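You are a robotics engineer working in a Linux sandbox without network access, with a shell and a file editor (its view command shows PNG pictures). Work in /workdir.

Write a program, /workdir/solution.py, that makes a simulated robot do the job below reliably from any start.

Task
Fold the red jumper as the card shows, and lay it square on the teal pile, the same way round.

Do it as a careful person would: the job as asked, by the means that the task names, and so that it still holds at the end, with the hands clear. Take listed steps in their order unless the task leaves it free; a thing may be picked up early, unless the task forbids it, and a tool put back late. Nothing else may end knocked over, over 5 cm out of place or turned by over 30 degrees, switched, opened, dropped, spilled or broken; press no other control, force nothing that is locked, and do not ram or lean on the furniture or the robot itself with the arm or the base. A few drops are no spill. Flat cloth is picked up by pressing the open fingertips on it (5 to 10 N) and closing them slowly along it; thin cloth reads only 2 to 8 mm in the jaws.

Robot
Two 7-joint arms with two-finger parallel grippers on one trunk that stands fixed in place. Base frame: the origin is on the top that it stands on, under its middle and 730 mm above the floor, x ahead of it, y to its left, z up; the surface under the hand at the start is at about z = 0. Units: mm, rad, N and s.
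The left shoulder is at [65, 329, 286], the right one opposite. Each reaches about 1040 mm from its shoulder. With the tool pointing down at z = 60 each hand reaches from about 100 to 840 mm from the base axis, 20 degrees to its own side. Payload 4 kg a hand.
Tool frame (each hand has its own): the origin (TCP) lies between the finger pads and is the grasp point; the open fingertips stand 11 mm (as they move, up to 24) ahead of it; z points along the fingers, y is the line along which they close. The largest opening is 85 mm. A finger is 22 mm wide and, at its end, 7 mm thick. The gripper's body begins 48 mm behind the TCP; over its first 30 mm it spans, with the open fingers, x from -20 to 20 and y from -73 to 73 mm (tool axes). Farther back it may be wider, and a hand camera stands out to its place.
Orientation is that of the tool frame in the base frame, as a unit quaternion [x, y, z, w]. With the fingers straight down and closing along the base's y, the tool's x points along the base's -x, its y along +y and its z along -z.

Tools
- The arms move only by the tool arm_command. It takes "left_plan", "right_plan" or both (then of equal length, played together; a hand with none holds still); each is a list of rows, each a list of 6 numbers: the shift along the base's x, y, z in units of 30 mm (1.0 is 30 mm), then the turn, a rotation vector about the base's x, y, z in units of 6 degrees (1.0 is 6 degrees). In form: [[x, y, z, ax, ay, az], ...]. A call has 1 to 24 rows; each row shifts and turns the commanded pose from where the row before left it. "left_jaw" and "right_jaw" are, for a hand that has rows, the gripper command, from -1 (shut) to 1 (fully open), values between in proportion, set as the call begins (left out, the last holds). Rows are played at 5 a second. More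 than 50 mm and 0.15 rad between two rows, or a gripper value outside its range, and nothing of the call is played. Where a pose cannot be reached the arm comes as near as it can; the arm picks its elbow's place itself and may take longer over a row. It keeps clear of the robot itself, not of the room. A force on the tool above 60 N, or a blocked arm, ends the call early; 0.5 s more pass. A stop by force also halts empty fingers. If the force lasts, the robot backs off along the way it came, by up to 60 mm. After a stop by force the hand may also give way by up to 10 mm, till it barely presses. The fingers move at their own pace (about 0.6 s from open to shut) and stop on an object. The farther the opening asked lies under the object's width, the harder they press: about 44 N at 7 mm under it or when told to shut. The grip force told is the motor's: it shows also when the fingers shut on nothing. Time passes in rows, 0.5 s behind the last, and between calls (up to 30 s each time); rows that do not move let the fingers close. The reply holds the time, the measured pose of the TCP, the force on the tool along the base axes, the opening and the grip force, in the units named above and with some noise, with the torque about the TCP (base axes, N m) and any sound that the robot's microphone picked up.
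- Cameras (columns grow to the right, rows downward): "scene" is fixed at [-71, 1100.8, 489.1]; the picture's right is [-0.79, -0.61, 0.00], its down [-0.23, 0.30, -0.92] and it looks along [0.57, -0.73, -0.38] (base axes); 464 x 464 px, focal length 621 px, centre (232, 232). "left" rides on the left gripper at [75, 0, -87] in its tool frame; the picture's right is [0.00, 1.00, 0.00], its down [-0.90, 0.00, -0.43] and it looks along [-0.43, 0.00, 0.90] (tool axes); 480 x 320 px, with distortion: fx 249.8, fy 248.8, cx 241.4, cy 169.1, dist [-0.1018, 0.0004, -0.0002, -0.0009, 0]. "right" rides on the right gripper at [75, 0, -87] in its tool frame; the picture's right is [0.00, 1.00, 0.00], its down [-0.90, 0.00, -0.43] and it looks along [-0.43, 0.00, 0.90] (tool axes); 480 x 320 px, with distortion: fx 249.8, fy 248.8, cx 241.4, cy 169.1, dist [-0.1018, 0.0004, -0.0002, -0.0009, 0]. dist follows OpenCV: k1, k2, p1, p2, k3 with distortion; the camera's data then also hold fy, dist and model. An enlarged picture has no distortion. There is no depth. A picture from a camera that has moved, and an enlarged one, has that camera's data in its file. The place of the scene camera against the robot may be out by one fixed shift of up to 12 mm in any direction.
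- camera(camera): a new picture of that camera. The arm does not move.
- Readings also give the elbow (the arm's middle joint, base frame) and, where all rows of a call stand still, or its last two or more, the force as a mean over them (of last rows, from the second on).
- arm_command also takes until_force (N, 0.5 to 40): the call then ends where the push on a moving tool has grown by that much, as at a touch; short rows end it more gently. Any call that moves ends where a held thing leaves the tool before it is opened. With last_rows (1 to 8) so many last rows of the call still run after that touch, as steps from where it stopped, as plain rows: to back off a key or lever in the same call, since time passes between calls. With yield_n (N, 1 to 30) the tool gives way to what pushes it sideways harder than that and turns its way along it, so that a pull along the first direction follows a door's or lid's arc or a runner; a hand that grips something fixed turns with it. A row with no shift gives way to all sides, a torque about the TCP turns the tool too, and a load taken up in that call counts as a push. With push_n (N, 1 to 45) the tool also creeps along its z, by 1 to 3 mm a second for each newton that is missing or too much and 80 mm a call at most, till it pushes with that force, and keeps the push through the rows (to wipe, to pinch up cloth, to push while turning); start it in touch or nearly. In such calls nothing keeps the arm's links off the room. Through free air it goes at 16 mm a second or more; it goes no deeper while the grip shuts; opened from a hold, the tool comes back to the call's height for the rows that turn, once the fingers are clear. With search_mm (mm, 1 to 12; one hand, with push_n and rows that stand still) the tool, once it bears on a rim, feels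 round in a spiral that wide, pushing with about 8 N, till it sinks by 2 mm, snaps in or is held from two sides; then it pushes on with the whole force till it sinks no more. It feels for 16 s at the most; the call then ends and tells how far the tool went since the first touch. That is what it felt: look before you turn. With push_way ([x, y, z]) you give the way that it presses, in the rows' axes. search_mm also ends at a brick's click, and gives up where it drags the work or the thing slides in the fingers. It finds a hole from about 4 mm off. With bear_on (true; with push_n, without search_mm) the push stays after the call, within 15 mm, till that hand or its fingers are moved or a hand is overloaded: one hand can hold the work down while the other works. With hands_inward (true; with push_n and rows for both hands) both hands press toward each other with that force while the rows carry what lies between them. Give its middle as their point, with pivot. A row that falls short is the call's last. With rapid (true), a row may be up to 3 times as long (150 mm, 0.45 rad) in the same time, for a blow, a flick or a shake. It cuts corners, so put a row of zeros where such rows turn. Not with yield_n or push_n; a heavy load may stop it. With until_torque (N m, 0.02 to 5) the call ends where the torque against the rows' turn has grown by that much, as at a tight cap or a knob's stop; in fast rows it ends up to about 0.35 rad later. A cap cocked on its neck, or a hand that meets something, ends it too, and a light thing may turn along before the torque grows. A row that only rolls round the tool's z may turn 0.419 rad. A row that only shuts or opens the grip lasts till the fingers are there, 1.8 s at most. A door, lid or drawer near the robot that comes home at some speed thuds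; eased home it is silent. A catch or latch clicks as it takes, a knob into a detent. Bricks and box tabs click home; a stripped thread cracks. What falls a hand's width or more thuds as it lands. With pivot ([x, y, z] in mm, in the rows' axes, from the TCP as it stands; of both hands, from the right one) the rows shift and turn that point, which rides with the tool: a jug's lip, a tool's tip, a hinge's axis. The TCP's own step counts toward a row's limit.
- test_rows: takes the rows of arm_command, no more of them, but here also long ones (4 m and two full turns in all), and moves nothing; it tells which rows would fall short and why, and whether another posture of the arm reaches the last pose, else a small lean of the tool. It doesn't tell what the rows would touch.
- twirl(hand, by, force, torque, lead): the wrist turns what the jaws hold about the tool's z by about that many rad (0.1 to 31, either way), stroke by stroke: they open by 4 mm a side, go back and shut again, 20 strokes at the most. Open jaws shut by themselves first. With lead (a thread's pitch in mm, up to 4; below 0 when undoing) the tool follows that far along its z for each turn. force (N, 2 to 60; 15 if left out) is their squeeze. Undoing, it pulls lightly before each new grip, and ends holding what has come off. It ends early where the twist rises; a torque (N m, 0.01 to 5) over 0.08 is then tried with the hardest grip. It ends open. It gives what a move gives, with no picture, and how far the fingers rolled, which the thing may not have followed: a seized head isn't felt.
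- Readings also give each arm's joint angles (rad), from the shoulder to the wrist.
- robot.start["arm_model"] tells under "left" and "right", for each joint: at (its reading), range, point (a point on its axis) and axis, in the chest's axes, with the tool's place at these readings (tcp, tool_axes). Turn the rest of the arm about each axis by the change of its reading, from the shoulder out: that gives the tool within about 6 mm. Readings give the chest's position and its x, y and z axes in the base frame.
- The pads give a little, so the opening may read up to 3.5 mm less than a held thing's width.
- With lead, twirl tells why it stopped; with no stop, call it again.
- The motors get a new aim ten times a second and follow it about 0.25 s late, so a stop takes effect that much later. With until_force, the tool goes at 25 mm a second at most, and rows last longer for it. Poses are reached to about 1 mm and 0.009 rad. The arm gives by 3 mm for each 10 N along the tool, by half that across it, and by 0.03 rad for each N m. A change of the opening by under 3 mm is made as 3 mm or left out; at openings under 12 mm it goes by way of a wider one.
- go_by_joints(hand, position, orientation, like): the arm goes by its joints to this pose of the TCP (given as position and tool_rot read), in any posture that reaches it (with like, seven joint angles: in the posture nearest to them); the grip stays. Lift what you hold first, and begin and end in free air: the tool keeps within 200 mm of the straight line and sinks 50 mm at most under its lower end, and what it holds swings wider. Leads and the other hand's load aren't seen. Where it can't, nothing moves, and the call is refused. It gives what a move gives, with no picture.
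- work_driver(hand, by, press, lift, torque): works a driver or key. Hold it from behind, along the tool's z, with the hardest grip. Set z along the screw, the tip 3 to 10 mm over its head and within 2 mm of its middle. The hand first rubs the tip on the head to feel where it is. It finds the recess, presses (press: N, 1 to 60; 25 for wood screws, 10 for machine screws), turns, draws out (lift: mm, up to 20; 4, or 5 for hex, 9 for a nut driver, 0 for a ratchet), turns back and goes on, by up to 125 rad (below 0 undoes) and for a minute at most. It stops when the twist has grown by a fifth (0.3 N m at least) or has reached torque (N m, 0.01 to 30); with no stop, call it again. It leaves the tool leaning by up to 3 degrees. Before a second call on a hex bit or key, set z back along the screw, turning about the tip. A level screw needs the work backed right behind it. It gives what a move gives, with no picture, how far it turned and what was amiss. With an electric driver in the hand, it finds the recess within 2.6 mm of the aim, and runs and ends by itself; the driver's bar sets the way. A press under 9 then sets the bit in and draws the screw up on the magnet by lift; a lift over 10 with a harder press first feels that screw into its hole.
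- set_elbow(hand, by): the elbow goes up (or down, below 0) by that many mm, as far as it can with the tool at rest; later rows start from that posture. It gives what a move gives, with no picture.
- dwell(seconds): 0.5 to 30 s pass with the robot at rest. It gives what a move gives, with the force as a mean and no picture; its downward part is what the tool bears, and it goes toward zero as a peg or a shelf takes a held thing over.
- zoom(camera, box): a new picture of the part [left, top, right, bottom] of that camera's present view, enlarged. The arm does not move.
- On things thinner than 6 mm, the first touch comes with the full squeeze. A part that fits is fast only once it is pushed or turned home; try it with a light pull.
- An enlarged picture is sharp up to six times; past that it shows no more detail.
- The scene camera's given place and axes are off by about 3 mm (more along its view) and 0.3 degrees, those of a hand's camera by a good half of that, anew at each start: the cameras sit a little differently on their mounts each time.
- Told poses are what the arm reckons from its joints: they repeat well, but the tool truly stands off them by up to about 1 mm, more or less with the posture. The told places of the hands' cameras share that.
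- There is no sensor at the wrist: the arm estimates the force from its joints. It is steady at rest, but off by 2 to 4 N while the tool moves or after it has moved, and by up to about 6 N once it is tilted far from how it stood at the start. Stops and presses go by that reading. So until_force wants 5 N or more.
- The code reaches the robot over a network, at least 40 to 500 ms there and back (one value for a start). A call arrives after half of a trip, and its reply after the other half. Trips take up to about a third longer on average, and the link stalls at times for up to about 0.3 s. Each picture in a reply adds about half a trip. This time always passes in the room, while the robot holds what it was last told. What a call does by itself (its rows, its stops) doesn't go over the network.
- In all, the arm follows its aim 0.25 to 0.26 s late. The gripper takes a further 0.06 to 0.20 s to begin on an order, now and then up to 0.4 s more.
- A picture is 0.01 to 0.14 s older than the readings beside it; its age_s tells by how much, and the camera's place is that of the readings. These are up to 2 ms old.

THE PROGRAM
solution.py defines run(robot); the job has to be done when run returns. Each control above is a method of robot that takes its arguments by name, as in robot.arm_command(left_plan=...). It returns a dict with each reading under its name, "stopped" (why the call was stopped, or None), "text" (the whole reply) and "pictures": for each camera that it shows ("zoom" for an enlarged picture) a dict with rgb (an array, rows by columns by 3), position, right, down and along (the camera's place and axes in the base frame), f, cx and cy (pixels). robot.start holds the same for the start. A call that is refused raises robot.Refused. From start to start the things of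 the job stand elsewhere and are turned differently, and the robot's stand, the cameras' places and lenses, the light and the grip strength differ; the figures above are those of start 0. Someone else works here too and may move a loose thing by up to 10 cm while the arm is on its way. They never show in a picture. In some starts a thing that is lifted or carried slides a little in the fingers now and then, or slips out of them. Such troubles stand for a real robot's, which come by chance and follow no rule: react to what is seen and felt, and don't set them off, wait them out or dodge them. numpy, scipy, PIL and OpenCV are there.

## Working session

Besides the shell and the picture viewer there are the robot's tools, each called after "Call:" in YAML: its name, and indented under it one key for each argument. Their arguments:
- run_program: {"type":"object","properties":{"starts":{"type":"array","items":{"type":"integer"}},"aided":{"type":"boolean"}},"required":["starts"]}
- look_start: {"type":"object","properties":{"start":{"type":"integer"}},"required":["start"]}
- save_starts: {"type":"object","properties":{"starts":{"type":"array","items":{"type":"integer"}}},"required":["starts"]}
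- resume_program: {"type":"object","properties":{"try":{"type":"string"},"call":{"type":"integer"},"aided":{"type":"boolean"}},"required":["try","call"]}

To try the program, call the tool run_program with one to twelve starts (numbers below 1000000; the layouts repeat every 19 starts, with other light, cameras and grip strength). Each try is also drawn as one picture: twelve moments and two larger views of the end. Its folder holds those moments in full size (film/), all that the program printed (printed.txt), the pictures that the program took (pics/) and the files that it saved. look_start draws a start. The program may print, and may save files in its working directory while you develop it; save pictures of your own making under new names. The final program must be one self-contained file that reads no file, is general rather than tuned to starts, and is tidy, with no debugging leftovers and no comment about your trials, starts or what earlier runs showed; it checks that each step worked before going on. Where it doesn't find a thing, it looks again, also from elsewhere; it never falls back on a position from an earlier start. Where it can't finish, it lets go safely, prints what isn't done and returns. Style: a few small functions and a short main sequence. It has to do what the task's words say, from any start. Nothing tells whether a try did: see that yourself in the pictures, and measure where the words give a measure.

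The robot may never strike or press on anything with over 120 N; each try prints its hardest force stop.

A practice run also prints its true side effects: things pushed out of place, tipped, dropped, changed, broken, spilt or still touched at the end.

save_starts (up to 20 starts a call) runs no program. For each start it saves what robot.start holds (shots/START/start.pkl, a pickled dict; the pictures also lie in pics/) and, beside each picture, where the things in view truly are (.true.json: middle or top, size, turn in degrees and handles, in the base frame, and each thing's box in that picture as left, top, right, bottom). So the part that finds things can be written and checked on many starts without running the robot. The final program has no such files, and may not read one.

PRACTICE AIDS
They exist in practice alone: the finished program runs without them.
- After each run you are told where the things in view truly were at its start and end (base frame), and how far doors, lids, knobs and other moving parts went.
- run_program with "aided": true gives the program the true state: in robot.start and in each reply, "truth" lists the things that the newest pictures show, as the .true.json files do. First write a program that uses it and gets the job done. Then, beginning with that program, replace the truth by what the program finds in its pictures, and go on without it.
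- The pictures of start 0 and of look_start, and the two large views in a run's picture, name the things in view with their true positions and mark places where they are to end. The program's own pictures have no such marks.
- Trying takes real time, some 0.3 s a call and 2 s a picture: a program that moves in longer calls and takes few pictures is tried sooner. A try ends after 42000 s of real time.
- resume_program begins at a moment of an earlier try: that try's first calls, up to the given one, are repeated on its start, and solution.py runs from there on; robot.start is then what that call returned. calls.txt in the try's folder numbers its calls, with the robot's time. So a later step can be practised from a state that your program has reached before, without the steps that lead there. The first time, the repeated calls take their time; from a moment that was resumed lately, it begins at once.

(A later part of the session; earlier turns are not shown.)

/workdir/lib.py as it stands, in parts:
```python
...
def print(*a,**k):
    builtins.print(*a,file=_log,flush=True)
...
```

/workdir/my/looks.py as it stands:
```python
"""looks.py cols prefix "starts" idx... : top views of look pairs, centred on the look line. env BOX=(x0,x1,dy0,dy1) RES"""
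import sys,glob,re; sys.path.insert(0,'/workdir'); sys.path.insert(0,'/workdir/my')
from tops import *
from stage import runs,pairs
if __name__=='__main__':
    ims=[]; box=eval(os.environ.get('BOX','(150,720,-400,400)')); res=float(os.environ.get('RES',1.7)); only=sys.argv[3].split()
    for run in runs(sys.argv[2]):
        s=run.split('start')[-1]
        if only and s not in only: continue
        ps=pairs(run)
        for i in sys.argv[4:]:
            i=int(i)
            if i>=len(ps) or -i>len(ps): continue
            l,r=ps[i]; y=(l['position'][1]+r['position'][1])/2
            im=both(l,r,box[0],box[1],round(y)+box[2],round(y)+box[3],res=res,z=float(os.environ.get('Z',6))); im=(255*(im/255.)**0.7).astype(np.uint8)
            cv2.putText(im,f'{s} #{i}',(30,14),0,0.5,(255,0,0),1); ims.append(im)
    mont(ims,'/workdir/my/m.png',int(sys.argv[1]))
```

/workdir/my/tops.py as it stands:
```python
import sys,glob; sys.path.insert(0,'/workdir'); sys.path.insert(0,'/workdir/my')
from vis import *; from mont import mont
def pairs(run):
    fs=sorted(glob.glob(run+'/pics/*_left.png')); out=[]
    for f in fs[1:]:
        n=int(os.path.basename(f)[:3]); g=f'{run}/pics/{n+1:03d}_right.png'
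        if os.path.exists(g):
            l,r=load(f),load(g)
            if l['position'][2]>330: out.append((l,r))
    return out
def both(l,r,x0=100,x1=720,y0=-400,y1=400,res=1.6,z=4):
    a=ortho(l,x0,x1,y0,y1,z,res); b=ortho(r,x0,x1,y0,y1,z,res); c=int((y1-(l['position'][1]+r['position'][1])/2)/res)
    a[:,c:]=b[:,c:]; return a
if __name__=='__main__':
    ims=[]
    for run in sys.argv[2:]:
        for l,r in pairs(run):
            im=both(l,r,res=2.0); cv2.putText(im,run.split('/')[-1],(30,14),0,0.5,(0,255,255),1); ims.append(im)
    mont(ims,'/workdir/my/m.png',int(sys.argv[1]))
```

```bash
cd /workdir && for s in 1451 1470 1394; do echo == $s; grep  "^\[up\|^\[drawn\|truth\|hem \[\|fault\|frame\|TROUBLE\|Trouble" runs/039_start$s/log.txt | cut -c1-190 | head -32; done; grep -h "frame" runs/03[6-9]*/log.txt | cut -c1-50 | tr -s ' ' | awk '{printf "%s %s %s %.0f; ",$2,$3,$4,$4}'
```

```text
== 1451
    truth centre=[357, 72, 23] own_corners=[[362, 173, 8], [455, -4, 4], [385, 33, 8], [302, 60, 3]] neck=[418, 104, 1] top_z=87 0.19
[up 2.0 -0.4] t=80.2 real=809 l:[146, 359, 325, 90, -22, 0] F[1, -1, 0] w2.9 sw25 r:[146, -310, 324, 90, -23, 0] F[1, 3, -4] w4.9 sw24
[up 2.0 0.6] t=83.0 real=879 l:[145, 360, 325, 90, -23, 0] F[0, -2, 1] w2.9 sw25 r:[146, -325, 326, 90, -22, 0] F[0, 4, -4] w4.9 sw27
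[up 2.0 1.6] t=85.9 real=958 l:[146, 360, 325, 90, -22, 0] F[0, -3, 0] w2.9 sw25 r:[147, -340, 325, 90, -22, 0] F[-1, 4, -2] w4.9 sw29
[up 2.0 2.5] t=88.7 real=1026 l:[146, 359, 325, 90, -22, 0] F[-1, -4, 0] w2.9 sw25 r:[145, -355, 325, 90, -22, 0] F[1, 5, -3] w4.9 sw32
[drawn] t=103.6 real=1337 l:[332, 337, 12, 70, 1, 8] F[0, 0, 1] w2.9 sw-17 r:[347, -332, 12, 110, 3, -7] F[1, 1, 0] w4.3 sw-17
    truth centre=[281, -60, 6] own_corners=[[321, 315, 15], [348, -355, 2], [241, -226, 1], [249, 86, 1]] neck=[198, -67, 2] top_z=36 0.62
    hem [169.3  56. ] [ 153.3 -158. ] 338.7
    truth centre=[380, -68, 5] own_corners=[[315, 296, 15], [352, -358, 2], [283, -230, 9], [279, 75, 1]] neck=[231, -76, 2] top_z=35 0.81
    spread fault -32.0 220:-107/-113 280:89/-209 340:316/-335 ends 226 548
    truth centre=[331, -66, 5] own_corners=[[324, 298, 15], [352, -358, 2], [218, -229, 3], [211, 78, 2]] neck=[168, -77, 2] top_z=36 0.82
    smooth fault 25.0 160:-113/-119 220:105/-218 280:196/-297 340:314/-338 ends 166 484
    truth centre=[369, -73, 4] own_corners=[[321, 293, 15], [352, -361, 2], [290, -244, 14], [241, 55, 1]] neck=[218, -104, 2] top_z=35 0.88
    smooth fault 53.0 220:-47/-145 280:168/-220 340:309/-338 ends 216 586
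    truth centre=[323, -84, 4] own_corners=[[323, 272, 15], [353, -362, 2], [225, -257, 8], [187, 47, 1]] neck=[157, -114, 2] top_z=36 0.88
    smooth fault -11.0 160:-57/-155 220:124/-241 280:199/-295 340:284/-335 ends 156 522
    frame [ 157.5 -109.4] 6.554058768188866 30:119/-120 55:167/-160 100:231/-210 160:289/-255 220:360/-145 280:134/-137 340:125/-120 ends -7 356
   TROUBLE arm_command None ['left hand out of reach, approached as far as the arm can: row 1 (row 1: the arm would meet the other arm; short by 11.0 mm and 0.0 rad)'] [([212.4, -72.4, 43.6]
<run_path>.Trouble: a move ended 70 mm short (out of reach)
   TROUBLE arm_command None ['left hand out of reach, approached as far as the arm can: row 4 (row 4: the arm would meet the other arm; short by 29.0 mm and 0.0 rad)'] [([200.7, -72.8, 162.2
   TROUBLE arm_command stopped in row 5 (left hand): the arm was blocked (forearm on something outside); the commanded pose is now the measured one [] [([199.2, -16.1, 179.4], [0.473, 0.93, 
   TROUBLE arm_command stopped in row 3 (left hand): the arm was blocked (forearm on something outside); the commanded pose is now the measured one [] [([196.3, -10.6, 179.1], [0.438, 0.93, 
    points = repeat(arms, body, points, step, fault, hand)
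    points = frame.local(look(arms, frame.origin[1]))
    raise Trouble(f"a move ended {miss:.0f} mm short ({self.state['stopped'] or 'out of reach'})")
<run_path>.Trouble: a move ended 87 mm short (stopped in row 3 (left hand): the arm was blocked (forearm on something outside); the commanded pose is now the measured one)
   TROUBLE arm_command stopped in row 1 (left hand): the arm was blocked (forearm on something outside); the commanded pose is now the measured one [] [([184.2, -8.1, 180.9], [0.442, 0.929, 
== 1470
    truth centre=[357, 73, 23] own_corners=[[364, 173, 6], [454, -4, 3], [385, 33, 9], [302, 60, 3]] neck=[418, 105, 1] top_z=87 0.19
[up 1.4 1.1] t=72.8 real=795 l:[146, 359, 325, 90, -23, 0] F[-2, -3, 0] w2.3 sw-33 r:[146, -309, 324, 90, -23, 0] F[0, 2, -2] w5.2 sw17
[up 1.4 1.6] t=75.4 real=856 l:[146, 360, 326, 90, -23, 0] F[-2, -4, 0] w2.3 sw-32 r:[147, -325, 326, 90, -23, 0] F[0, 2, -2] w5.2 sw19
[up 1.4 2.8] t=78.0 real=929 l:[146, 360, 325, 90, -23, 0] F[-3, -4, 0] w2.3 sw-32 r:[146, -339, 325, 90, -23, 0] F[-2, 4, -2] w5.2 sw21
[drawn] t=93.1 real=1234 l:[336, 337, 12, 70, 1, 6] F[0, -1, 0] w2.3 sw65 r:[346, -317, 13, 110, 2, -3] F[-1, 0, 1] w4.8 sw-16
    truth centre=[283, -53, 6] own_corners=[[326, 318, 19], [337, -304, 15], [243, -220, 1], [248, 88, 1]] neck=[200, -65, 2] top_z=31 0.6
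    hem [171.3  42. ] [ 159.3 -154. ] 338.7
    truth centre=[369, -63, 5] own_corners=[[328, 310, 19], [348, -306, 15], [265, -226, 1], [261, 74, 1]] neck=[210, -78, 2] top_z=31 0.86
    spread fault -45.0 220:-39/-128 280:154/-250 340:331/-334 ends 206 570
    truth centre=[332, -64, 5] own_corners=[[336, 299, 19], [347, -306, 13], [223, -230, 1], [205, 67, 1]] neck=[163, -82, 2] top_z=30 0.87
    smooth fault -11.0 160:-74/-122 220:115/-215 280:204/-297 340:316/-338 ends 160 526
    frame [168.1 -81. ] 4.573258250894779 30:80/-131 55:164/-174 100:231/-243 160:294/-281 220:256/-144 280:132/-136 340:118/-106 ends -12 357
   TROUBLE arm_command None ['left hand out of reach, approached as far as the arm can: row 3 (row 3: the arm would meet the other arm; short by 4.0 mm and 0.0 rad)'] [([226.5, -56.6, 108.9]
   TROUBLE arm_command stopped in row 4 (left hand): the arm was blocked (forearm on something outside); the commanded pose is now the measured one [] [([218.8, 77.6, 182.1], [0.023, 0.927, 
   TROUBLE arm_command stopped in row 4 (left hand): the arm was blocked (forearm on something outside); the commanded pose is now the measured one [] [([217.6, 77.7, 184.4], [0.026, 0.927, 
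   TROUBLE set_elbow stopped (left hand): the arm was blocked (forearm on something outside); the commanded pose is now the measured one ['left hand out of reach, approached as far as the ar
   TROUBLE go_by_joints stopped (left hand): the arm was blocked (forearm on something outside); the commanded pose is now the measured one [] [([195.8, 93.0, 157.1], [0.106, 0.981, -1.684, 
   TROUBLE arm_command stopped in row 2 (left hand): the arm was blocked (forearm on something outside); the commanded pose is now the measured one [] [([196.9, 86.8, 180.4], [0.101, 0.979, 
    points = repeat(arms, body, points, step, fault, hand)
    points = frame.local(look(arms, frame.origin[1]))
    raise Trouble(f"a move ended {miss:.0f} mm short ({self.state['stopped'] or 'out of reach'})")
<run_path>.Trouble: a move ended 230 mm short (stopped in row 2 (left hand): the arm was blocked (forearm on something outside); the commanded pose is now the measured one)
   TROUBLE arm_command stopped in row 1 (left hand): the arm was blocked (forearm on something outside); the commanded pose is now the measured one [] [([184.5, 86.8, 177.5], [0.11, 0.935, -
== 1394
    truth centre=[357, 72, 23] own_corners=[[362, 173, 7], [459, 1, 7], [385, 33, 8], [302, 60, 3]] neck=[418, 104, 1] top_z=86 0.19
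[up 1.1 4.8] t=72.5 real=808 l:[146, 359, 325, 90, -23, 0] F[0, -6, 2] w3.2 sw26 r:[146, -310, 325, 90, -22, 1] F[0, 6, 0] w4.4 sw20
[drawn] t=86.5 real=1180 l:[333, 337, 13, 70, 1, 8] F[-1, -1, 2] w3.2 sw-19 r:[347, -277, 12, 110, 0, 0] F[-3, 1, 4] w4.0 sw-23
    truth centre=[283, -10, 7] own_corners=[[319, 327, 24], [344, -258, 19], [249, -182, 1], [240, 133, 1]] neck=[194, -23, 2] top_z=30 0.59
    hem [161.3  86. ] [ 165.3 -104. ] 334.7
    truth centre=[372, -12, 5] own_corners=[[317, 315, 24], [355, -255, 20], [266, -176, 1], [263, 128, 1]] neck=[213, -19, 2] top_z=33 0.85
    spread fault -41.0 220:37/-69 280:193/-193 340:335/-297 ends 210 574
    truth centre=[332, -9, 5] own_corners=[[318, 312, 24], [357, -253, 19], [225, -173, 1], [198, 127, 2]] neck=[163, -28, 2] top_z=28 0.86
    smooth fault -13.0 160:26/-32 220:184/-150 280:249/-242 340:334/-299 ends 160 520
    frame [167.2 -18.5] 5.8130255321180835 30:98/-127 55:163/-184 100:220/-260 160:296/-316 220:227/-147 280:120/-129 340:108/-94 ends -9 358
    truth centre=[327, -25, 6] own_corners=[[276, 250, 23], [357, -253, 19], [226, -174, 1], [212, 47, 18]] neck=[163, -28, 2] top_z=29 0.75
    fold_side left fault -4.0 30:81/-125 55:94/-184 100:174/-261 160:279/-316 220:97/-147 280:83/-127 340:69/-92 ends -9 358
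    truth centre=[322, -9, 7] own_corners=[[276, 250, 23], [370, -247, 10], [214, -78, 22], [212, 47, 18]] neck=[163, -28, 2] top_z=33 0.68
    fold_side right fault 22.0 30:82/-84 55:95/-124 100:174/-250 160:281/-279 220:97/-118 280:83/-110 340:69/-77 ends -9 358
    truth centre=[323, -6, 7] own_corners=[[276, 250, 23], [370, -247, 10], [217, -80, 22], [212, 47, 18]] neck=[165, -29, 2] top_z=33 0.64
    fold_side right fault -11.0 30:82/-86 55:94/-98 100:174/-244 160:281/-278 220:97/-78 280:83/-81 340:71/-68 ends -7 359
    truth centre=[343, -40, 8] own_corners=[[457, -41, 9], [370, -247, 10], [217, -80, 22], [226, 33, 21]] neck=[165, -29, 2] top_z=33 0.56
    lay_sleeve left fault -30.0 30:79/-86 55:92/-99 100:89/-245 160:97/-278 220:95/-82 280:83/-89 340:69/-74 ends -7 360
    truth centre=[356, 1, 10] own_corners=[[457, -41, 9], [453, 33, 9], [231, -31, 23], [226, 33, 22]] neck=[165, -29, 2] top_z=35 0.45
    lay_sleeve right fault -35.0 30:79/-86 55:93/-88 100:89/-61 160:97/-93 220:97/-83 280:86/-89 340:73/-73 ends -7 360
<run_path>.Trouble: the fingers did not catch the cloth
    truth centre=[354, -1, 10] own_corners=[[451, -48, 16], [452, 32, 5], [231, -31, 23], [226, 33, 22]] neck=[165, -29, 2] top_z=35 0.45
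    fold_hem fault 136.0 30:79/-86 55:93/-88 100:88/-61 160:98/-94 220:98/-93 280:85/-103 340:70/-43 ends -7 354
    truth centre=[278, -11, 21] own_corners=[[305, -65, 22], [295, -9, 20], [227, -32, 19], [226, 32, 8]] neck=[164, -30, 2] top_z=56 0.23
    fold_hem fault -44.0 30:85/-86 55:95/-89 100:90/-97 160:90/-94 ends -7 174
   TROUBLE arm_command stopped in row 3 (right hand): the arm was blocked; the commanded pose is now the measured one [] [([224.3, 57.2, 75.1], [0.787, 0.398, -0.18, 2.421, -0.19, 0.145, -2.
    raise Trouble(f"a move ended {miss:.0f} mm short ({self.state['stopped'] or 'out of reach'})")
<run_path>.Trouble: a move ended 89 mm short (stopped in row 3 (right hand): the arm was blocked; the commanded pose is now the measured one)
= frame.local(look(arms, frame.origin[1 0; [151.2 -58.2] 0.6287612013320032 1; [141.5 -22.7] 1.2995549142798093 1; [168. -1.8] 0.9221803084215356 1; [159.6 9.4] -0.4256328373010072 -0; [131.4 -19.8] -1.1152689453632434 -1; [145.1 -16.4] 0.5432530339910093 1; [287.3 44.3] -0.5537751991627687 -1; [228.5 41.6] 2.5192426934115564 3; [253.7 15.4] 0.5986492800051185 1; [210.3 -2.1] 3.477144852669073 3; frame, points, *hand) 0; [170.8 -8.9] -0.8895013069916172 -1; [161.2 -4.3] -5.051793220994289 -5; [167.7 -33.5] -0.31828109755540823 -0; [164.1 10.9] 1.2403777448090259 1; [160.8 -67.4] 4.940505040601396 5; = frame.local(look(arms, frame.origin[1 0; [165.5 -25.1] 0.18795476777553588 0; [138.4 -25.4] 4.636545719390287 5; [155.9 -28.8] 2.238628827253719 2; [169.8 -4.7] 0.11972113041228967 0; [261.4 29. ] 0; [157.5 -71.4] 5.198466978861887 5; [219. 10.1] 4.541933439875834 5; [163.3 -19.2] 0.44116041301664727 0; [167.2 -18.5] 5.8130255321180835 6; [161.2 -22.1] 0.5344216281471759 1; [169.5 -60.3] -0.871862114423272 -1; [ 157.5 -109.4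] -109; = frame.local(look(arms, frame.origin[1 0; [168.1 -81. ] 0; = frame.local(look(arms, frame.origin[1 0; 
```

```bash
cd /workdir && RES=1.05 python3 my/judge.py 5 041 "1531 1520 1525 1529" -5 -4 -3 -2 -1; cp my/m.png my/m2.png;  BOX="(110,660,-370,370)" RES=2.6 python3 my/looks.py 5 041 "1530 1527" 0 1 2 3 4 5 6 7 8 9
```

```text
1520 L0 157 edges None box [-194. -669.] [ -14. -495.] neck [ 94. -11.] 45.0 band None
1520 L0 162 edges None box [376. -54.] [518.  41.] neck [ 94. -11.] 45.0 band None
1520 L0 183 edges [-104, 61, -70, 81] box [-106.  -77.] [62. 89.] neck [ 94. -11.] 45.0 band [-28.   0.]
1520 L0 188 edges [-77, 88, -80, 79] box [-84. -85.] [96. 94.] neck [ 94. -11.] 45.0 band [22. -2.]
1520 L0 197 edges [-82, 88, -76, 79] box [-86. -85.] [94. 90.] neck [ 94. -11.] 45.0 band [20. -1.]
1525 L5 166 edges None box [362. -92.] [516.  31.] neck [79.  5.] 59.0 band None
1525 L5 190 edges [-95, 59, -86, 90] box [-96. -91.] [66. 95.] neck [79.  5.] 59.0 band [-26.  -0.]
1525 L5 194 edges [-89, 68, -87, 92] box [-90. -93.] [73. 95.] neck [79.  5.] 59.0 band [-9.  2.]
1525 L5 200 edges [-79, 78, -89, 88] box [-80. -95.] [84. 94.] neck [79.  5.] 59.0 band [2. 1.]
1525 L5 208 edges [-84, 77, -89, 89] box [-85. -95.] [83. 93.] neck [79.  5.] 59.0 band [-1. -1.]
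1529 L9 183 edges None box [399.  18.] [477. 155.] neck [86.  5.] 55.0 band None
1529 L9 204 edges [-95, 71, -65, 90] box [-96. -76.] [73. 93.] neck [86.  5.] 55.0 band [-19.   6.]
1529 L9 208 edges [-88, 76, -66, 91] box [-89. -79.] [78. 93.] neck [86.  5.] 55.0 band [-4.  3.]
1529 L9 214 edges [-83, 80, -67, 90] box [-84. -80.] [85. 92.] neck [86.  5.] 55.0 band [6. 2.]
1529 L9 222 edges [-86, 80, -66, 88] box [-87. -77.] [83. 90.] neck [86.  5.] 55.0 band [2. 3.]
1531 L11 155 edges None box [355.  59.] [440. 235.] neck [103.  21.] 39.0 band None
1531 L11 176 edges [-91, 72, -66, 95] box [-97. -79.] [77. 97.] neck [103.  21.] 39.0 band [-7.  6.]
1531 L11 180 edges [-73, 89, -65, 103] box [-83. -79.] [104. 105.] neck [103.  21.] 39.0 band [29. 13.]
1531 L11 186 edges [-75, 92, -80, 91] box [-80. -91.] [102.  93.] neck [103.  21.] 39.0 band [27.  7.]
1531 L11 195 edges [-79, 92, -80, 89] box [-82. -84.] [103.  93.] neck [103.  21.] 39.0 band [24.  7.]
```

View /workdir/my/m2.png

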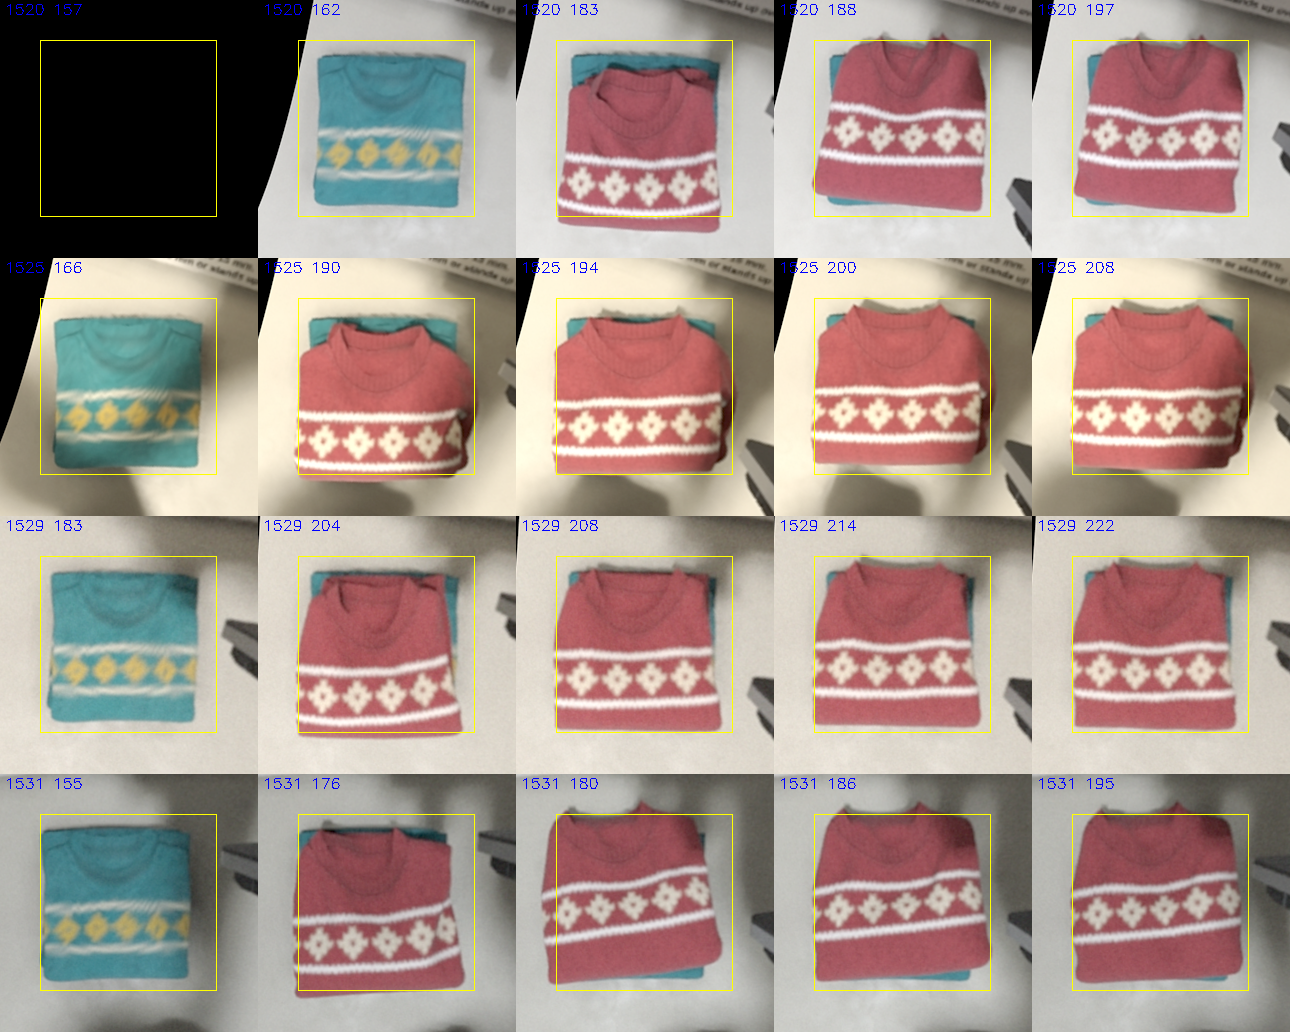

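View /workdir/my/m.png

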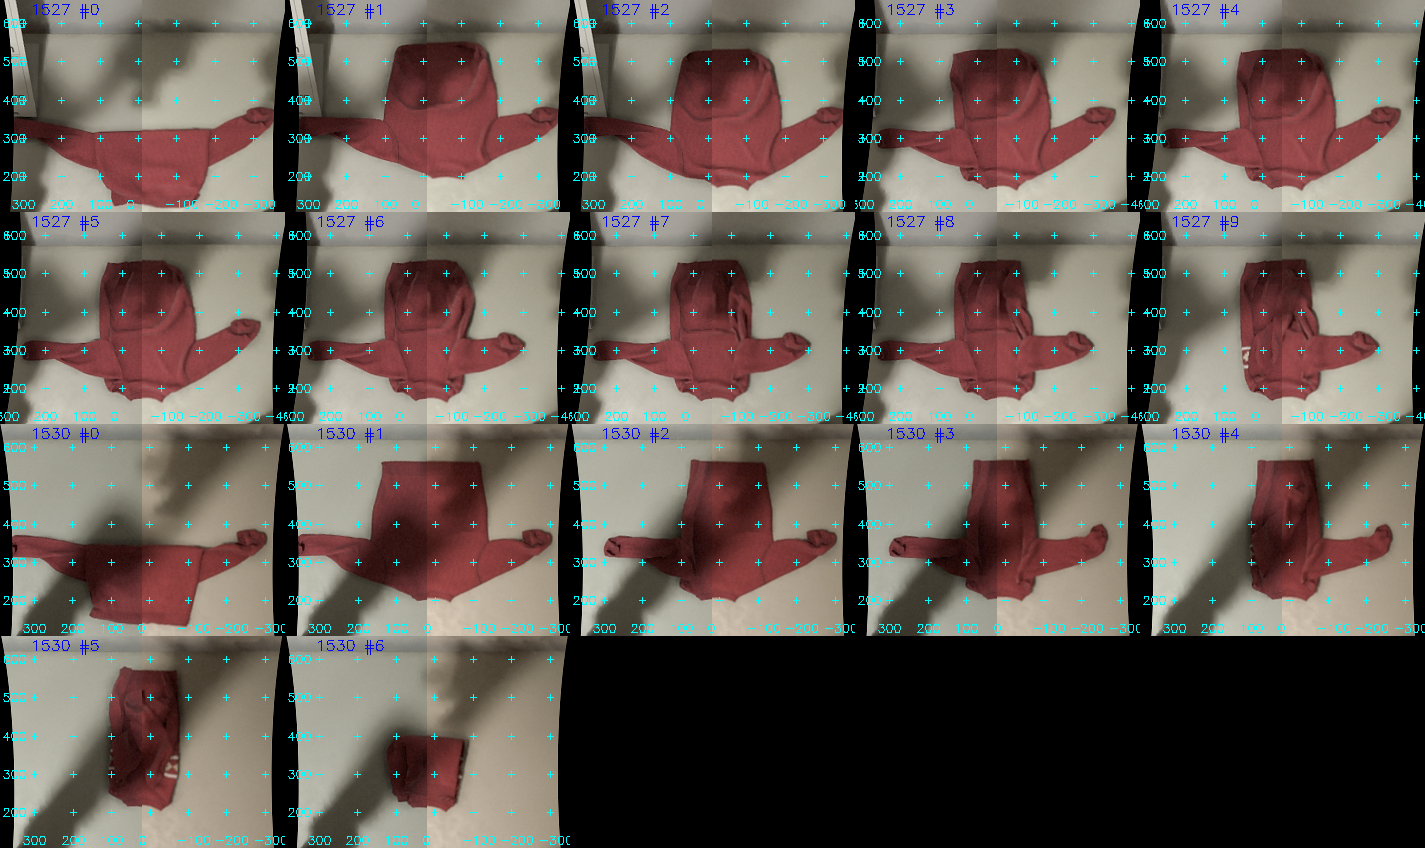

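```bash
cd /workdir && sed -n '/fold_hem fault -44/,$p' runs/039_start1394/log.txt | cut -c1-420 | head -24; echo; sed -n '/fold_hem fault/,/lifted/p' runs/039_start1375/log.txt | cut -c1-200; echo;  sed -n '/  frame /,$p' runs/039_start1470/log.txt | cut -c1-420 | head -20; grep -c TROUBLE runs/039*/log.txt
```

```text
    fold_hem fault -44.0 30:85/-86 55:95/-89 100:90/-97 160:90/-94 ends -7 174
[down] t=619.4 real=3976 l:[182, 47, -1, 96, 7, 0] F[0, 0, 6] w64.8 sw-8 r:[211, -174, 169, 90, 0, 0] F[0, -1, 0] w40.0 sw1
[shut] t=621.7 real=4013 l:[216, 48, 6, 96, 8, 0] F[2, 1, 20] w5.2 sw-9 r:[211, -174, 169, 90, 0, 0] F[0, -1, 0] w40.0 sw1
[down] t=626.5 real=4092 l:[213, 50, 17, 95, 4, -11] F[0, 0, 1] w4.8 sw4 r:[195, -83, -2, 96, 7, 1] F[-1, -2, 5] w64.3 sw-3
    elbow right -3 -> -18 [154. -88. 328.] cost 1 gap 205
    elbow got 16
[shut] t=632.1 real=4194 l:[213, 50, 17, 95, 4, -11] F[0, 0, 1] w4.8 sw4 r:[227, -79, 6, 96, 8, 5] F[1, -2, 16] w4.8 sw17
   TROUBLE arm_command stopped in row 3 (right hand): the arm was blocked; the commanded pose is now the measured one [] [([224.3, 57.2, 75.1], [0.787, 0.398, -0.18, 2.421, -0.19, 0.145, -2.435], [178.0, 219.1, 673.8]), ([238.5, -81.9, 73.3], [0.208, 0.56, -0.871, 2.391, 1.038, 0.407, -0.267], [277.3, -292.0, 644.8])]
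Traceback (most recent call last):
  File "solution.py", line 1071, in run
    fold_jumper(arms)
    ~~~~~~~~~~~^^^^^^
  File "solution.py", line 1056, in fold_jumper
    turn_onto_pile(arms, body, points, pile)
    ~~~~~~~~~~~~~~^^^^^^^^^^^^^^^^^^^^^^^^^^
  File "solution.py", line 977, in turn_onto_pile
    carry(arms, [(packet.at(u, 0), z, packet.angle, 0, 0) for u, z in ((15, 65), (55, 130), (80, 180), (80, 240))])
    ~~~~~^^^^^^^^^^^^^^^^^^^^^^^^^^^^^^^^^^^^^^^^^^^^^^^^^^^^^^^^^^^^^^^^^^^^^^^^^^^^^^^^^^^^^^^^^^^^^^^^^^^^^^^^^^
  File "solution.py", line 956, in carry
    arms.move(goals, jaw, step=35, turn=6)
    ~~~~~~~~~^^^^^^^^^^^^^^^^^^^^^^^^^^^^^
  File "solution.py", line 355, in move
    raise Trouble(f"a move ended {miss:.0f} mm short ({self.state['stopped'] or 'out of reach'})")
<run_path>.Trouble: a move ended 89 mm short (stopped in row 3 (right hand): the arm was blocked; the commanded pose is now the measured one)

    fold_hem fault -31.0 30:88/-95 55:89/-94 100:75/-73 160:83/-87 ends -6 188
[down] t=560.7 real=3521 l:[185, 45, -1, 91, 7, 0] F[0, 2, 3] w65.0 sw-7 r:[211, -181, 170, 90, 0, 0] F[-2, -1, 3] w39.9 sw2
[shut] t=562.8 real=3610 l:[219, 43, 6, 91, 7, -1] F[1, -1, 12] w6.5 sw-7 r:[211, -181, 170, 90, 0, 0] F[-2, -1, 2] w39.9 sw2
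    elbow left -7 -> -21 [174.  49. 331.] cost 1 gap 260
[down] t=570.7 real=3800 l:[217, 45, 18, 90, 2, -13] F[0, -1, 0] w6.1 sw10 r:[186, -85, -2, 91, 7, 0] F[-2, -1, 10] w64.2 sw-4
[shut] t=572.7 real=3842 l:[217, 45, 18, 90, 2, -13] F[0, -1, 0] w5.7 sw10 r:[219, -83, 4, 90, 8, 4] F[-1, 0, 14] w6.5 sw-4
[lifted] t=578.3 real=3956 l:[297, 47, 237, 91, 4, -12] F[0, -1, -3] w5.7 sw0 r:[299, -85, 238, 91, 4, 10] F[0, 0, 2] w5.3 sw3

    frame [168.1 -81. ] 4.573258250894779 30:80/-131 55:164/-174 100:231/-243 160:294/-281 220:256/-144 280:132/-136 340:118/-106 ends -12 357
    elbow right 2 -> -12 [ 386. -212.  504.] cost 1 gap 360
    elbow left 2 -> -12 [218. 114. 463.] cost 1 gap 178
[down] t=251.2 real=1969 l:[219, 70, 3, 4, 1, -5] F[-2, 2, 12] w35.7 sw-6 r:[496, 58, 1, 4, 1, -6] F[-2, -3, 3] w35.9 sw-22
[shut] t=253.2 real=2003 l:[221, 48, 3, 4, 0, -6] F[-1, 0, 11] w2.7 sw-7 r:[498, 39, 2, 5, 2, -6] F[-1, 1, 3] w2.3 sw-21
    elbow right -21 -> -30 [487.  74. 332.] cost 38 gap 136
    elbow left -7 -> -33 [218.  87. 332.] cost 38 gap 136
    elbow right -25 -> -33 [484.  24. 360.] cost 46 gap 144
    elbow right -19 -> -39 [483. -84. 351.] cost 1 gap 162
[laid] t=266.7 real=2209 l:[225, -14, 15, 4, 4, 25] F[-1, 0, 0] w2.7 sw-40 r:[500, 5, 11, 2, 11, 25] F[-1, -1, -1] w2.3 sw-30
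    elbow right -30 -> -18 [ 439. -133.  309.] cost 70 gap 122
   TROUBLE arm_command None ['left hand out of reach, approached as far as the arm can: row 3 (row 3: the arm would meet the other arm; short by 4.0 mm and 0.0 rad)'] [([226.5, -56.6, 108.9], [0.771, 1.073, -1.089, 1.449, 0.866, 1.653, -2.047], [328.9, 80.0, 490.9]), ([498.3, -35.9, 107.9], [0.904, 0.668, 0.728, 1.951, -1.318, 0.777, 0.724], [229.0, -127.0, 612.9])]
    elbow left 53 -> 78 [ 206. -190.  388.] cost 62 gap 110
    elbow right -24 -> -12 [ 441. -163.  384.] cost 62 gap 110
    elbow left 71 -> 81 [220.  78. 490.] cost 66 gap 335
   TROUBLE arm_command stopped in row 4 (left hand): the arm was blocked (forearm on something outside); the commanded pose is now the measured one [] [([218.8, 77.6, 182.1], [0.023, 0.927, -1.768, 2.121, 0.92, 1.386, -2.808], [393.0, 335.0, 543.1]), ([316.4, -241.5, 193.3], [1.435, 0.12, 1.227, 2.222, -0.145, 0.888, -0.859], [77.0, -275.0, 702.9])]
    elbow left 68 -> 81 [220.  78. 492.] cost 48 gap 334
   TROUBLE arm_command stopped in row 4 (left hand): the arm was blocked (forearm on something outside); the commanded pose is now the measured one [] [([217.6, 77.7, 184.4], [0.026, 0.927, -1.773, 2.115, 0.913, 1.395, -3.012], [393.1, 335.0, 543.0]), ([304.9, -241.3, 193.6], [1.548, 0.068, 1.295, 2.251, -0.086, 0.874, -1.183], [70.9, -296.1, 705.0])]
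   TROUBLE set_elbow stopped (left hand): the arm was blocked (forearm on something outside); the commanded pose is now the measured one ['left hand out of reach, approached as far as the arm can: row 1'] [([213.1, 76.7, 177.3], [0.033, 0.979, -1.782, 2.115, 0.922, 1.407, -3.028], [406.0, 331.0, 526.0]), ([305.0, -241.4, 193.6], [1.548, 0.066, 1.295, 2.251, -0.084, 0.874, -1.185], [70.9, -296.1, 705.0])]
   TROUBLE go_by_joints stopped (left hand): the arm was blocked (forearm on something outside); the commanded pose is now the measured one [] [([195.8, 93.0, 157.1], [0.106, 0.981, -1.684, 2.124, 0.874, 1.401, -3.026], [405.8, 306.1, 525.0]), ([305.0, -241.4, 193.6], [1.55, 0.068, 1.295, 2.251, -0.084, 0.874, -1.185], [70.9, -296.1, 705.0])]
runs/039_start1299/log.txt:0
runs/039_start1337/log.txt:0
runs/039_start1340/log.txt:9
runs/039_start1344/log.txt:0
runs/039_start1356/log.txt:6
runs/039_start1359/log.txt:1
runs/039_start1375/log.txt:1
runs/039_start1394/log.txt:1
runs/039_start1413/log.txt:2
runs/039_start1432/log.txt:2
runs/039_start1451/log.txt:5
runs/039_start1470/log.txt:7
```

```bash
cd /workdir && python3 - <<'E'
import glob,re
out=[]
for f in sorted(glob.glob('runs/03[1-9]*/log.txt')):
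    L=open(f).read().split('\n')
    for i,l in enumerate(L[:-1]):
        m=re.match(r' +elbow (left|right) (\S+) -> (\S+) \[ *(\S+) +(\S+) +(\S+?) *\] cost (\S+)',l)
        if m and -10<int(m[2])<=0 and int(m[3])<0 and float(m[6])<375:
            out.append((int(m[2]),m[1],int(m[3]),m[4],m[5],m[6],'cost',m[7],L[i+1].strip() if 'got' in L[i+1] else '',f[5:18]))
for o in sorted(out): print(*o)
E
grep -h TROUBLE runs/039_start{1356,1359,1375,1413,1432}/log.txt | cut -c1-330
```

```text
-9 left -30 325. 306. 344. cost 3  032_start653/
-9 left -15 329. 332. 354. cost 3  035_start957/
-9 right -18 517. -69. 312. cost 1  032_start618/
-9 right -18 521. -80. 314. cost 1  035_start941/
-8 left -27 200. 57. 335. cost 21  039_start1451
-8 left -21 188. 20. 330. cost 1  036_start1033
-8 left -18 181. 10. 331. cost 1  039_start1432
-8 left -18 188. 44. 331. cost 1  038_start995/
-8 left -15 179. 79. 330. cost 0  038_start1261
-8 right -15 328. -330. 353. cost 7  034_start881/
-7 left -33 218. 87. 332. cost 38  039_start1470
-7 left -30 207. 101. 332. cost 34  038_start1280
-7 left -21 174. 49. 331. cost 1  039_start1375
-7 left -21 176. 34. 330. cost 1  039_start1299
-7 left -18 176. 48. 330. cost 1  039_start1413
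-7 left -18 184. 48. 331. cost 1  039_start1337
-7 left -15 182. 51. 330. cost 1  038_start1242
-7 left -15 183. 56. 331. cost 1  033_start843/
-7 left -15 185. 55. 331. cost 1  033_start729/
-7 left -15 186. 57. 330. cost 1  032_start653/
-7 right -21 192. -114. 331. cost 1  039_start1356
-7 right -21 234. -146. 331. cost 1  039_start1451
-7 right -18 183. -107. 305. cost 1  035_start914/
-7 right -18 192. -115. 332. cost 1  039_start1432
-7 right -18 514. -71. 312. cost 1  033_start713/
-7 right -18 514. -74. 312. cost 1  032_start637/
-6 left -30 205. 98. 335. cost 28  039_start1356
-6 left -24 183. 56. 330. cost 1  038_start1166
-6 left -21 178. 47. 331. cost 1  038_start1299
-6 left -21 181. 56. 331. cost 1  033_start767/
-6 left -21 185. 55. 331. cost 1  033_start748/
-6 left -21 187. 65. 331. cost 1  036_start1071
-6 left -21 189. 57. 331. cost 1  033_start824/
-6 left -21 303. 265. 333. cost 1  039_start1356
-6 left -18 183. 55. 331. cost 1  032_start634/
-6 left -18 185. 55. 331. cost 1  033_start691/
-6 left -18 185. 56. 331. cost 1  033_start862/
-6 left -18 186. 56. 331. cost 1  033_start786/
-6 left -18 189. 55. 331. cost 1  033_start805/
-6 left -15 177. 50. 331. cost 1  038_start1223
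-6 left -15 187. 56. 331. cost 1  033_start710/
-6 left -15 208. 67. 332. cost 1  039_start1356
-6 right -21 192. -116. 331. cost 1  038_start1280
-6 right -21 211. -131. 332. cost 1  036_start1033
-6 right -21 220. -137. 332. cost 1  039_start1470
-6 right -18 308. -332. 369. cost 5  033_start729/
-6 right -15 219. -133. 333. cost 1  039_start1356
-5 left -21 222. 71. 332. cost 1  038_start1280
-5 left -21 231. 68. 332. cost 1  039_start1432
-5 left -18 174. 83. 331. cost 1  036_start1090
-5 left -18 517. 116. 312. cost 3  032_start618/
-5 left -15 140. 88. 331. cost 1  039_start1470
-5 left -15 205. 114. 331. cost 1  039_start1394
-5 left -15 225. 138. 333. cost 1  039_start1299
-5 left -15 231. 143. 333. cost 12  039_start1413
-5 left -15 244. 158. 333. cost 29  033_start767/
-5 left -15 244. 72. 332. cost 15  038_start1185
-5 left -15 247. 160. 333. cost 26  033_start862/
-5 left -12 246. 160. 333. cost 21  032_start672/
-5 left -12 246. 161. 333. cost 22  033_start786/
-5 left -12 247. 161. 333. cost 16  033_start748/
-5 left -12 248. 161. 333. cost 20  033_start729/
-5 left -12 254. 169. 333. cost 9  036_start1071
-5 right -24 569. 13. 332. cost 5  032_start632/
-5 right -21 179. -91. 330. cost 48  038_start1166
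-5 right -21 181. -93. 330. cost 10  038_start1242
-5 right -21 183. -87. 331. cost 7  033_start710/
-5 right -21 186. -87. 331. cost 6  033_start805/
-5 right -21 187. -86. 331. cost 6  032_start653/
-5 right -21 187. -87. 331. cost 36  033_start824/
-5 right -21 225. -139. 333. cost 1  038_start1318
-5 right -18 571. 8. 332. cost 8  032_start610/
-5 right -15 243. -156. 333. cost 1  038_start1261
-5 right -15 573. -222. 313. cost 1  032_start632/
-5 right -12 258. -176. 333. cost 8  039_start1337
-5 right -12 327. -346. 353. cost 11  039_start1432
-5 right -12 572. -221. 313. cost 0 elbow got -5 032_start632/
-4 left -15 158. 97. 332. cost 10  033_start713/
-4 left -15 237. 151. 333. cost 1  039_start1375
-4 left -15 244. 158. 332. cost 1  038_start1166
-4 left -15 245. 159. 333. cost 19  033_start805/
-4 left -15 245. 161. 333. cost 45  032_start653/
-4 left -12 245. 161. 333. cost 17  032_start634/
-4 left -12 245. 161. 333. cost 24  033_start843/
-4 left -12 245. 163. 333. cost 18  033_start691/
-4 left -12 246. 161. 333. cost 20  033_start710/
-4 left -12 247. 162. 333. cost 48  032_start615/
-4 right -39 337. -304. 350. cost 3  038_start995/
-4 right -21 179. -90. 331. cost 44  033_start767/
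-4 right -21 182. -91. 331. cost 6  033_start843/
-4 right -21 182. -92. 331. cost 36  033_start748/
-4 right -21 183. -89. 331. cost 7  033_start729/
-4 right -21 183. -90. 331. cost 31  033_start691/
-4 right -21 184. -90. 331. cost 31  032_start634/
-4 right -21 184. -90. 331. cost 36  033_start862/
-4 right -21 184. -91. 331. cost 31  033_start786/
-4 right -21 187. -89. 330. cost 12  036_start1071
-4 right -18 223. -139. 332. cost 1  038_start1280
-4 right -15 128. -87. 330. cost 18  038_start1242
-4 right -15 129. -87. 330. cost 1  035_start957/
-4 right -15 131. -89. 333. cost 19  038_start1299
-4 right -15 136. -89. 333. cost 19  038_start1166
-4 right -15 137. -87. 333. cost 19  039_start1375
-4 right -15 140. -92. 332. cost 26  035_start919/
-4 right -15 175. -106. 332. cost 9  038_start1223
-4 right -15 198. -119. 332. cost 2  038_start1242
-4 right -15 95. -81. 330. cost 17  032_start615/
-4 right -15 95. -81. 331. cost 17  032_start634/
-4 right -15 95. -81. 331. cost 17  032_start672/
-4 right -12 154. -98. 328. cost 1  039_start1299
-4 right -12 264. -183. 333. cost 1  039_start1394
-4 right -12 358. 81. 348. cost 1 elbow got -4 033_start729/
-4 right -12 360. 79. 349. cost 1 elbow got -4 033_start691/
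-4 right -12 361. 79. 349. cost 1 elbow got -4 033_start786/
-3 left -18 145. 89. 332. cost 1  035_start957/
-3 left -15 143. 92. 332. cost 20  036_start979/
-3 left -15 144. 93. 331. cost 47  039_start1359
-3 left -15 148. 95. 332. cost 8  036_start960/
-3 left -15 159. 99. 332. cost 10  032_start637/
-3 left -15 164. 101. 332. cost 9  032_start618/
-3 left -15 164. 98. 333. cost 9  035_start941/
-3 left -15 313. 312. 349. cost 1  038_start995/
-3 left -12 153. 64. 331. cost 1  038_start1280
-3 left -12 157. 62. 331. cost 1  039_start1356
-3 left -12 192. 67. 332. cost 1 elbow got -5 039_start1356
-3 left -12 204. 97. 332. cost 40  039_start1356
-3 left -12 234. 147. 333. cost 1  038_start1299
-3 right -33 446. -162. 364. cost 2  039_start1356
-3 right -18 154. -88. 328. cost 1 elbow got 16 039_start1394
-3 right -18 206. -125. 327. cost 1  034_start905/
-3 right -15 101. -82. 331. cost 16  032_start653/
-3 right -15 127. -86. 333. cost 19  038_start1223
-3 right -15 132. -88. 333. cost 19  036_start1052
-3 right -15 132. -89. 333. cost 17  034_start900/
-3 right -15 139. -90. 333. cost 19  039_start1299
-3 right -15 140. -92. 333. cost 17  036_start995/
-3 right -15 143. -92. 333. cost 17  036_start995/
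-3 right -15 198. -120. 333. cost 9 elbow got -3 039_start1375
-3 right -15 467. 158. 335. cost 1 elbow got -6 036_start979/
-3 right -15 513. -27. 311. cost 1  036_start960/
-3 right -12 131. -90. 333. cost 3  035_start919/
-3 right -12 152. -75. 328. cost 1  032_start634/
-3 right -12 153. -75. 328. cost 1  033_start862/
-3 right -12 154. -76. 328. cost 1  033_start710/
-3 right -12 155. -80. 328. cost 1  038_start1242
-3 right -12 157. -75. 328. cost 1  033_start805/
-3 right -12 157. -77. 328. cost 1  033_start824/
-3 right -12 158. -75. 328. cost 1  032_start653/
-3 right -12 285. -219. 332. cost 2  039_start1432
-3 right -12 512. -25. 312. cost 1 elbow got -3 036_start960/
-2 left -27 296. 249. 332. cost 2  036_start1033
-2 left -15 127. 89. 333. cost 65  036_start1090
-2 left -15 136. 90. 333. cost 26  036_start995/
-2 left -15 139. 90. 333. cost 46  035_start976/
-2 left -15 158. 99. 332. cost 10  033_start694/
-2 left -15 177. 95. 332. cost 1 elbow got 9 039_start1299
-2 left -12 173. 65. 331. cost 1  039_start1432
-2 left -12 192. 116. 332. cost 9 elbow got 5 036_start1090
-2 left -12 200. 121. 333. cost 10 elbow got -2 038_start1261
-2 left -12 220. 110. 332. cost 1  039_start1394
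-2 left -12 279. 197. 333. cost 1  032_start637/
-2 right -15 133. -88. 333. cost 19  039_start1337
-2 right -15 134. -86. 333. cost 19  036_start1071
-2 right -15 138. -91. 333. cost 19  038_start1204
-2 right -15 192. -112. 320. cost 1  034_start876/
-2 right -15 226. -137. 319. cost 1  032_start610/
-2 right -12 126. -88. 333. cost 1  035_start938/
-2 right -12 126. -89. 332. cost 2  036_start1109
-2 right -12 128. -87. 333. cost 1  039_start1413
-2 right -12 132. -91. 333. cost 1  038_start995/
-2 right -12 144. -51. 328. cost 1  036_start1090
-2 right -12 171. -92. 328. cost 1 elbow got 7 038_start995/
-2 right -12 204. -125. 332. cost 1 elbow got -2 039_start1413
-1 left -42 220. 135. 255. cost 3  038_start1147
-1 left -24 208. 101. 331. cost 2  038_start1242
-1 left -21 197. 101. 332. cost 1 elbow got 20 039_start1413
-1 left -21 214. 105. 332. cost 20  036_start1052
-1 left -21 219. 108. 332. cost 21  039_start1375
-1 left -18 158. 98. 333. cost 34  039_start1340
-1 left -15 221. 111. 332. cost 1  039_start1413
-1 left -12 176. 101. 332. cost 1 elbow got 6 039_start1375
-1 left -12 183. 99. 332. cost 1 elbow got -1 039_start1413
-1 left -12 193. 98. 332. cost 1 elbow got -1 038_start1242
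-1 left -12 200. 102. 332. cost 12 elbow got -1 036_start1052
-1 left -12 207. 114. 333. cost 1  038_start1280
-1 left -12 224. 111. 332. cost 12 elbow got -2 038_start1166
-1 left -12 225. 107. 332. cost 16  039_start1299
-1 left -12 239. 115. 332. cost 1  038_start1299
-1 left -12 262. 178. 333. cost 1  036_start979/
-1 left -12 278. 201. 333. cost 1  033_start713/
-1 left -12 279. 201. 333. cost 1  033_start694/
-1 right -18 149. -95. 333. cost 21  035_start938/
-1 right -18 210. -109. 332. cost 11 elbow got 15 038_start1261
-1 right -18 217. -129. 324. cost 1  032_start620/
-1 right -15 128. -85. 333. cost 40  036_start1128
-1 right -15 147. -94. 326. cost 1 elbow got 12 039_start1356
-1 right -15 223. -135. 320. cost 1  032_start632/
-1 right -15 468. 160. 334. cost 1 elbow got -8 039_start1340
-1 right -15 517. -69. 312. cost 1  032_start618/
-1 right -12 156. -96. 328. cost 1 elbow got 7 039_start1432
-1 right -12 322. -332. 332. cost 32 elbow got 7 036_start1033
0 right -12 160. -102. 373. cost 1  034_start881/
   TROUBLE arm_command None ['left hand out of reach, approached as far as the arm can: row 2 (row 2: the arm would meet the other arm; short by 10.0 mm and 0.0 rad)'] [([214.4, -45.8, 67.9], [1.766, 0.955, 0.82, 1.569, -0.401, 1.257, -0.955], [0.0, -11.0, 525.0]), ([489.8, -34.7, 73.4], [0.935, 0.782, 0.803, 1.965, -1.443, 0.87
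   TROUBLE set_elbow stopped (right hand): the arm was blocked (upper arm on something outside); the commanded pose is now the measured one ['right hand out of reach, approached as far as the arm can: row 1'] [([506.7, 18.1, 73.0], [0.965, 0.864, 0.778, 1.593, -0.915, 1.007, -1.508], [249.8, 69.0, 556.0]), ([508.0, -108.8, 84.3]
   TROUBLE arm_command stopped in row 2 (right hand): the arm was blocked (upper arm on something outside); the commanded pose is now the measured one [] [([505.1, 17.1, 40.5], [0.962, 0.901, 0.738, 1.644, -0.977, 0.904, -1.456], [256.1, 60.8, 544.1]), ([512.0, -107.5, 66.3], [0.499, 0.63, 0.131, 1.932, -0.461, 0.349, -1.485], [
   TROUBLE arm_command None ['right hand out of reach, approached as far as the arm can: row 4 (row 4: the arm would meet the other arm; short by 9.0 mm and 0.087 rad)'] [([89.9, 550.3, 248.4], [0.154, -0.185, 1.52, 2.089, 0.117, 1.262, -0.393], [-8.9, 351.8, 701.0]), ([128.5, 409.0, 245.4], [1.115, 1.187, -0.859, 0.363, 0.19, 1
   TROUBLE arm_command stopped in row 2 (left hand): the held thing left the tool; the commanded pose is now the measured one [] [([127.5, 534.5, 147.1], [0.768, -0.436, 1.602, 2.426, 0.665, 0.908, 0.218], [-55.0, 457.9, 669.9]), ([275.5, 59.9, 178.4], [0.932, 0.468, -0.19, 1.7, 0.103, 0.986, -0.372], [177.2, -181.9, 662.0])]
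   TROUBLE arm_command stopped in row 2 (left hand): the held thing left the tool; the commanded pose is now the measured one [] [([146.8, 438.5, 144.6], [1.354, -0.393, 1.728, 2.48, 0.525, 1.005, -0.173], [39.2, 485.1, 677.1]), ([275.6, 59.9, 178.5], [0.932, 0.468, -0.19, 1.7, 0.103, 0.986, -0.372], [177.2, -181.9, 662.0])]
   TROUBLE arm_command stopped in row 2 (left hand): the held thing left the tool; the commanded pose is now the measured one [] [([210.7, 714.2, 147.1], [-0.834, 0.44, 0.393, 1.901, -0.084, 0.805, 1.819], [178.0, 468.0, 664.9]), ([323.3, 214.0, 178.9], [1.41, 0.857, 0.668, 1.077, -0.503, 1.354, -0.033], [118.1, -14.2, 557.7])]
   TROUBLE arm_command stopped in row 2 (left hand): the held thing left the tool; the commanded pose is now the measured one [] [([124.9, 535.6, 147.6], [0.75, -0.389, 1.632, 2.428, 0.63, 0.873, 0.286], [-43.9, 442.9, 678.3]), ([271.6, 61.9, 178.2], [1.403, 0.478, 0.48, 1.723, -0.257, 1.004, -0.042], [99.1, -138.0, 658.0])]
   TROUBLE arm_command stopped in row 2 (left hand): the held thing left the tool; the commanded pose is now the measured one [] [([125.5, 537.1, 148.2], [0.829, -0.768, 1.374, 2.417, 0.853, 1.206, -0.155], [-126.9, 550.1, 592.9]), ([270.9, 65.1, 179.2], [1.415, 0.482, 0.483, 1.714, -0.248, 1.007, -0.058], [97.1, -136.1, 656.9])
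   TROUBLE arm_command stopped in row 2 (left hand): the held thing left the tool; the commanded pose is now the measured one [] [([145.9, 442.1, 145.3], [1.302, -0.557, 1.555, 2.48, 0.62, 1.114, -0.386], [14.0, 542.0, 645.9]), ([270.9, 65.1, 179.2], [1.415, 0.482, 0.483, 1.714, -0.248, 1.007, -0.058], [97.2, -136.0, 657.0])]
   TROUBLE arm_command stopped in row 2 (left hand): the held thing left the tool; the commanded pose is now the measured one [] [([127.9, 534.5, 147.3], [0.764, -0.499, 1.543, 2.429, 0.717, 0.953, 0.124], [-73.2, 474.0, 658.0]), ([272.5, 60.8, 179.0], [1.415, 0.478, 0.497, 1.723, -0.26, 1.007, -0.045], [95.9, -137.0, 658.2])]
   TROUBLE arm_command stopped in row 2 (left hand): the held thing left the tool; the commanded pose is now the measured one [] [([146.2, 440.1, 145.3], [1.349, -0.403, 1.707, 2.48, 0.538, 1.018, -0.213], [37.1, 487.9, 675.0]), ([272.5, 60.8, 179.0], [1.415, 0.478, 0.497, 1.723, -0.26, 1.009, -0.047], [95.9, -137.0, 658.2])]
```

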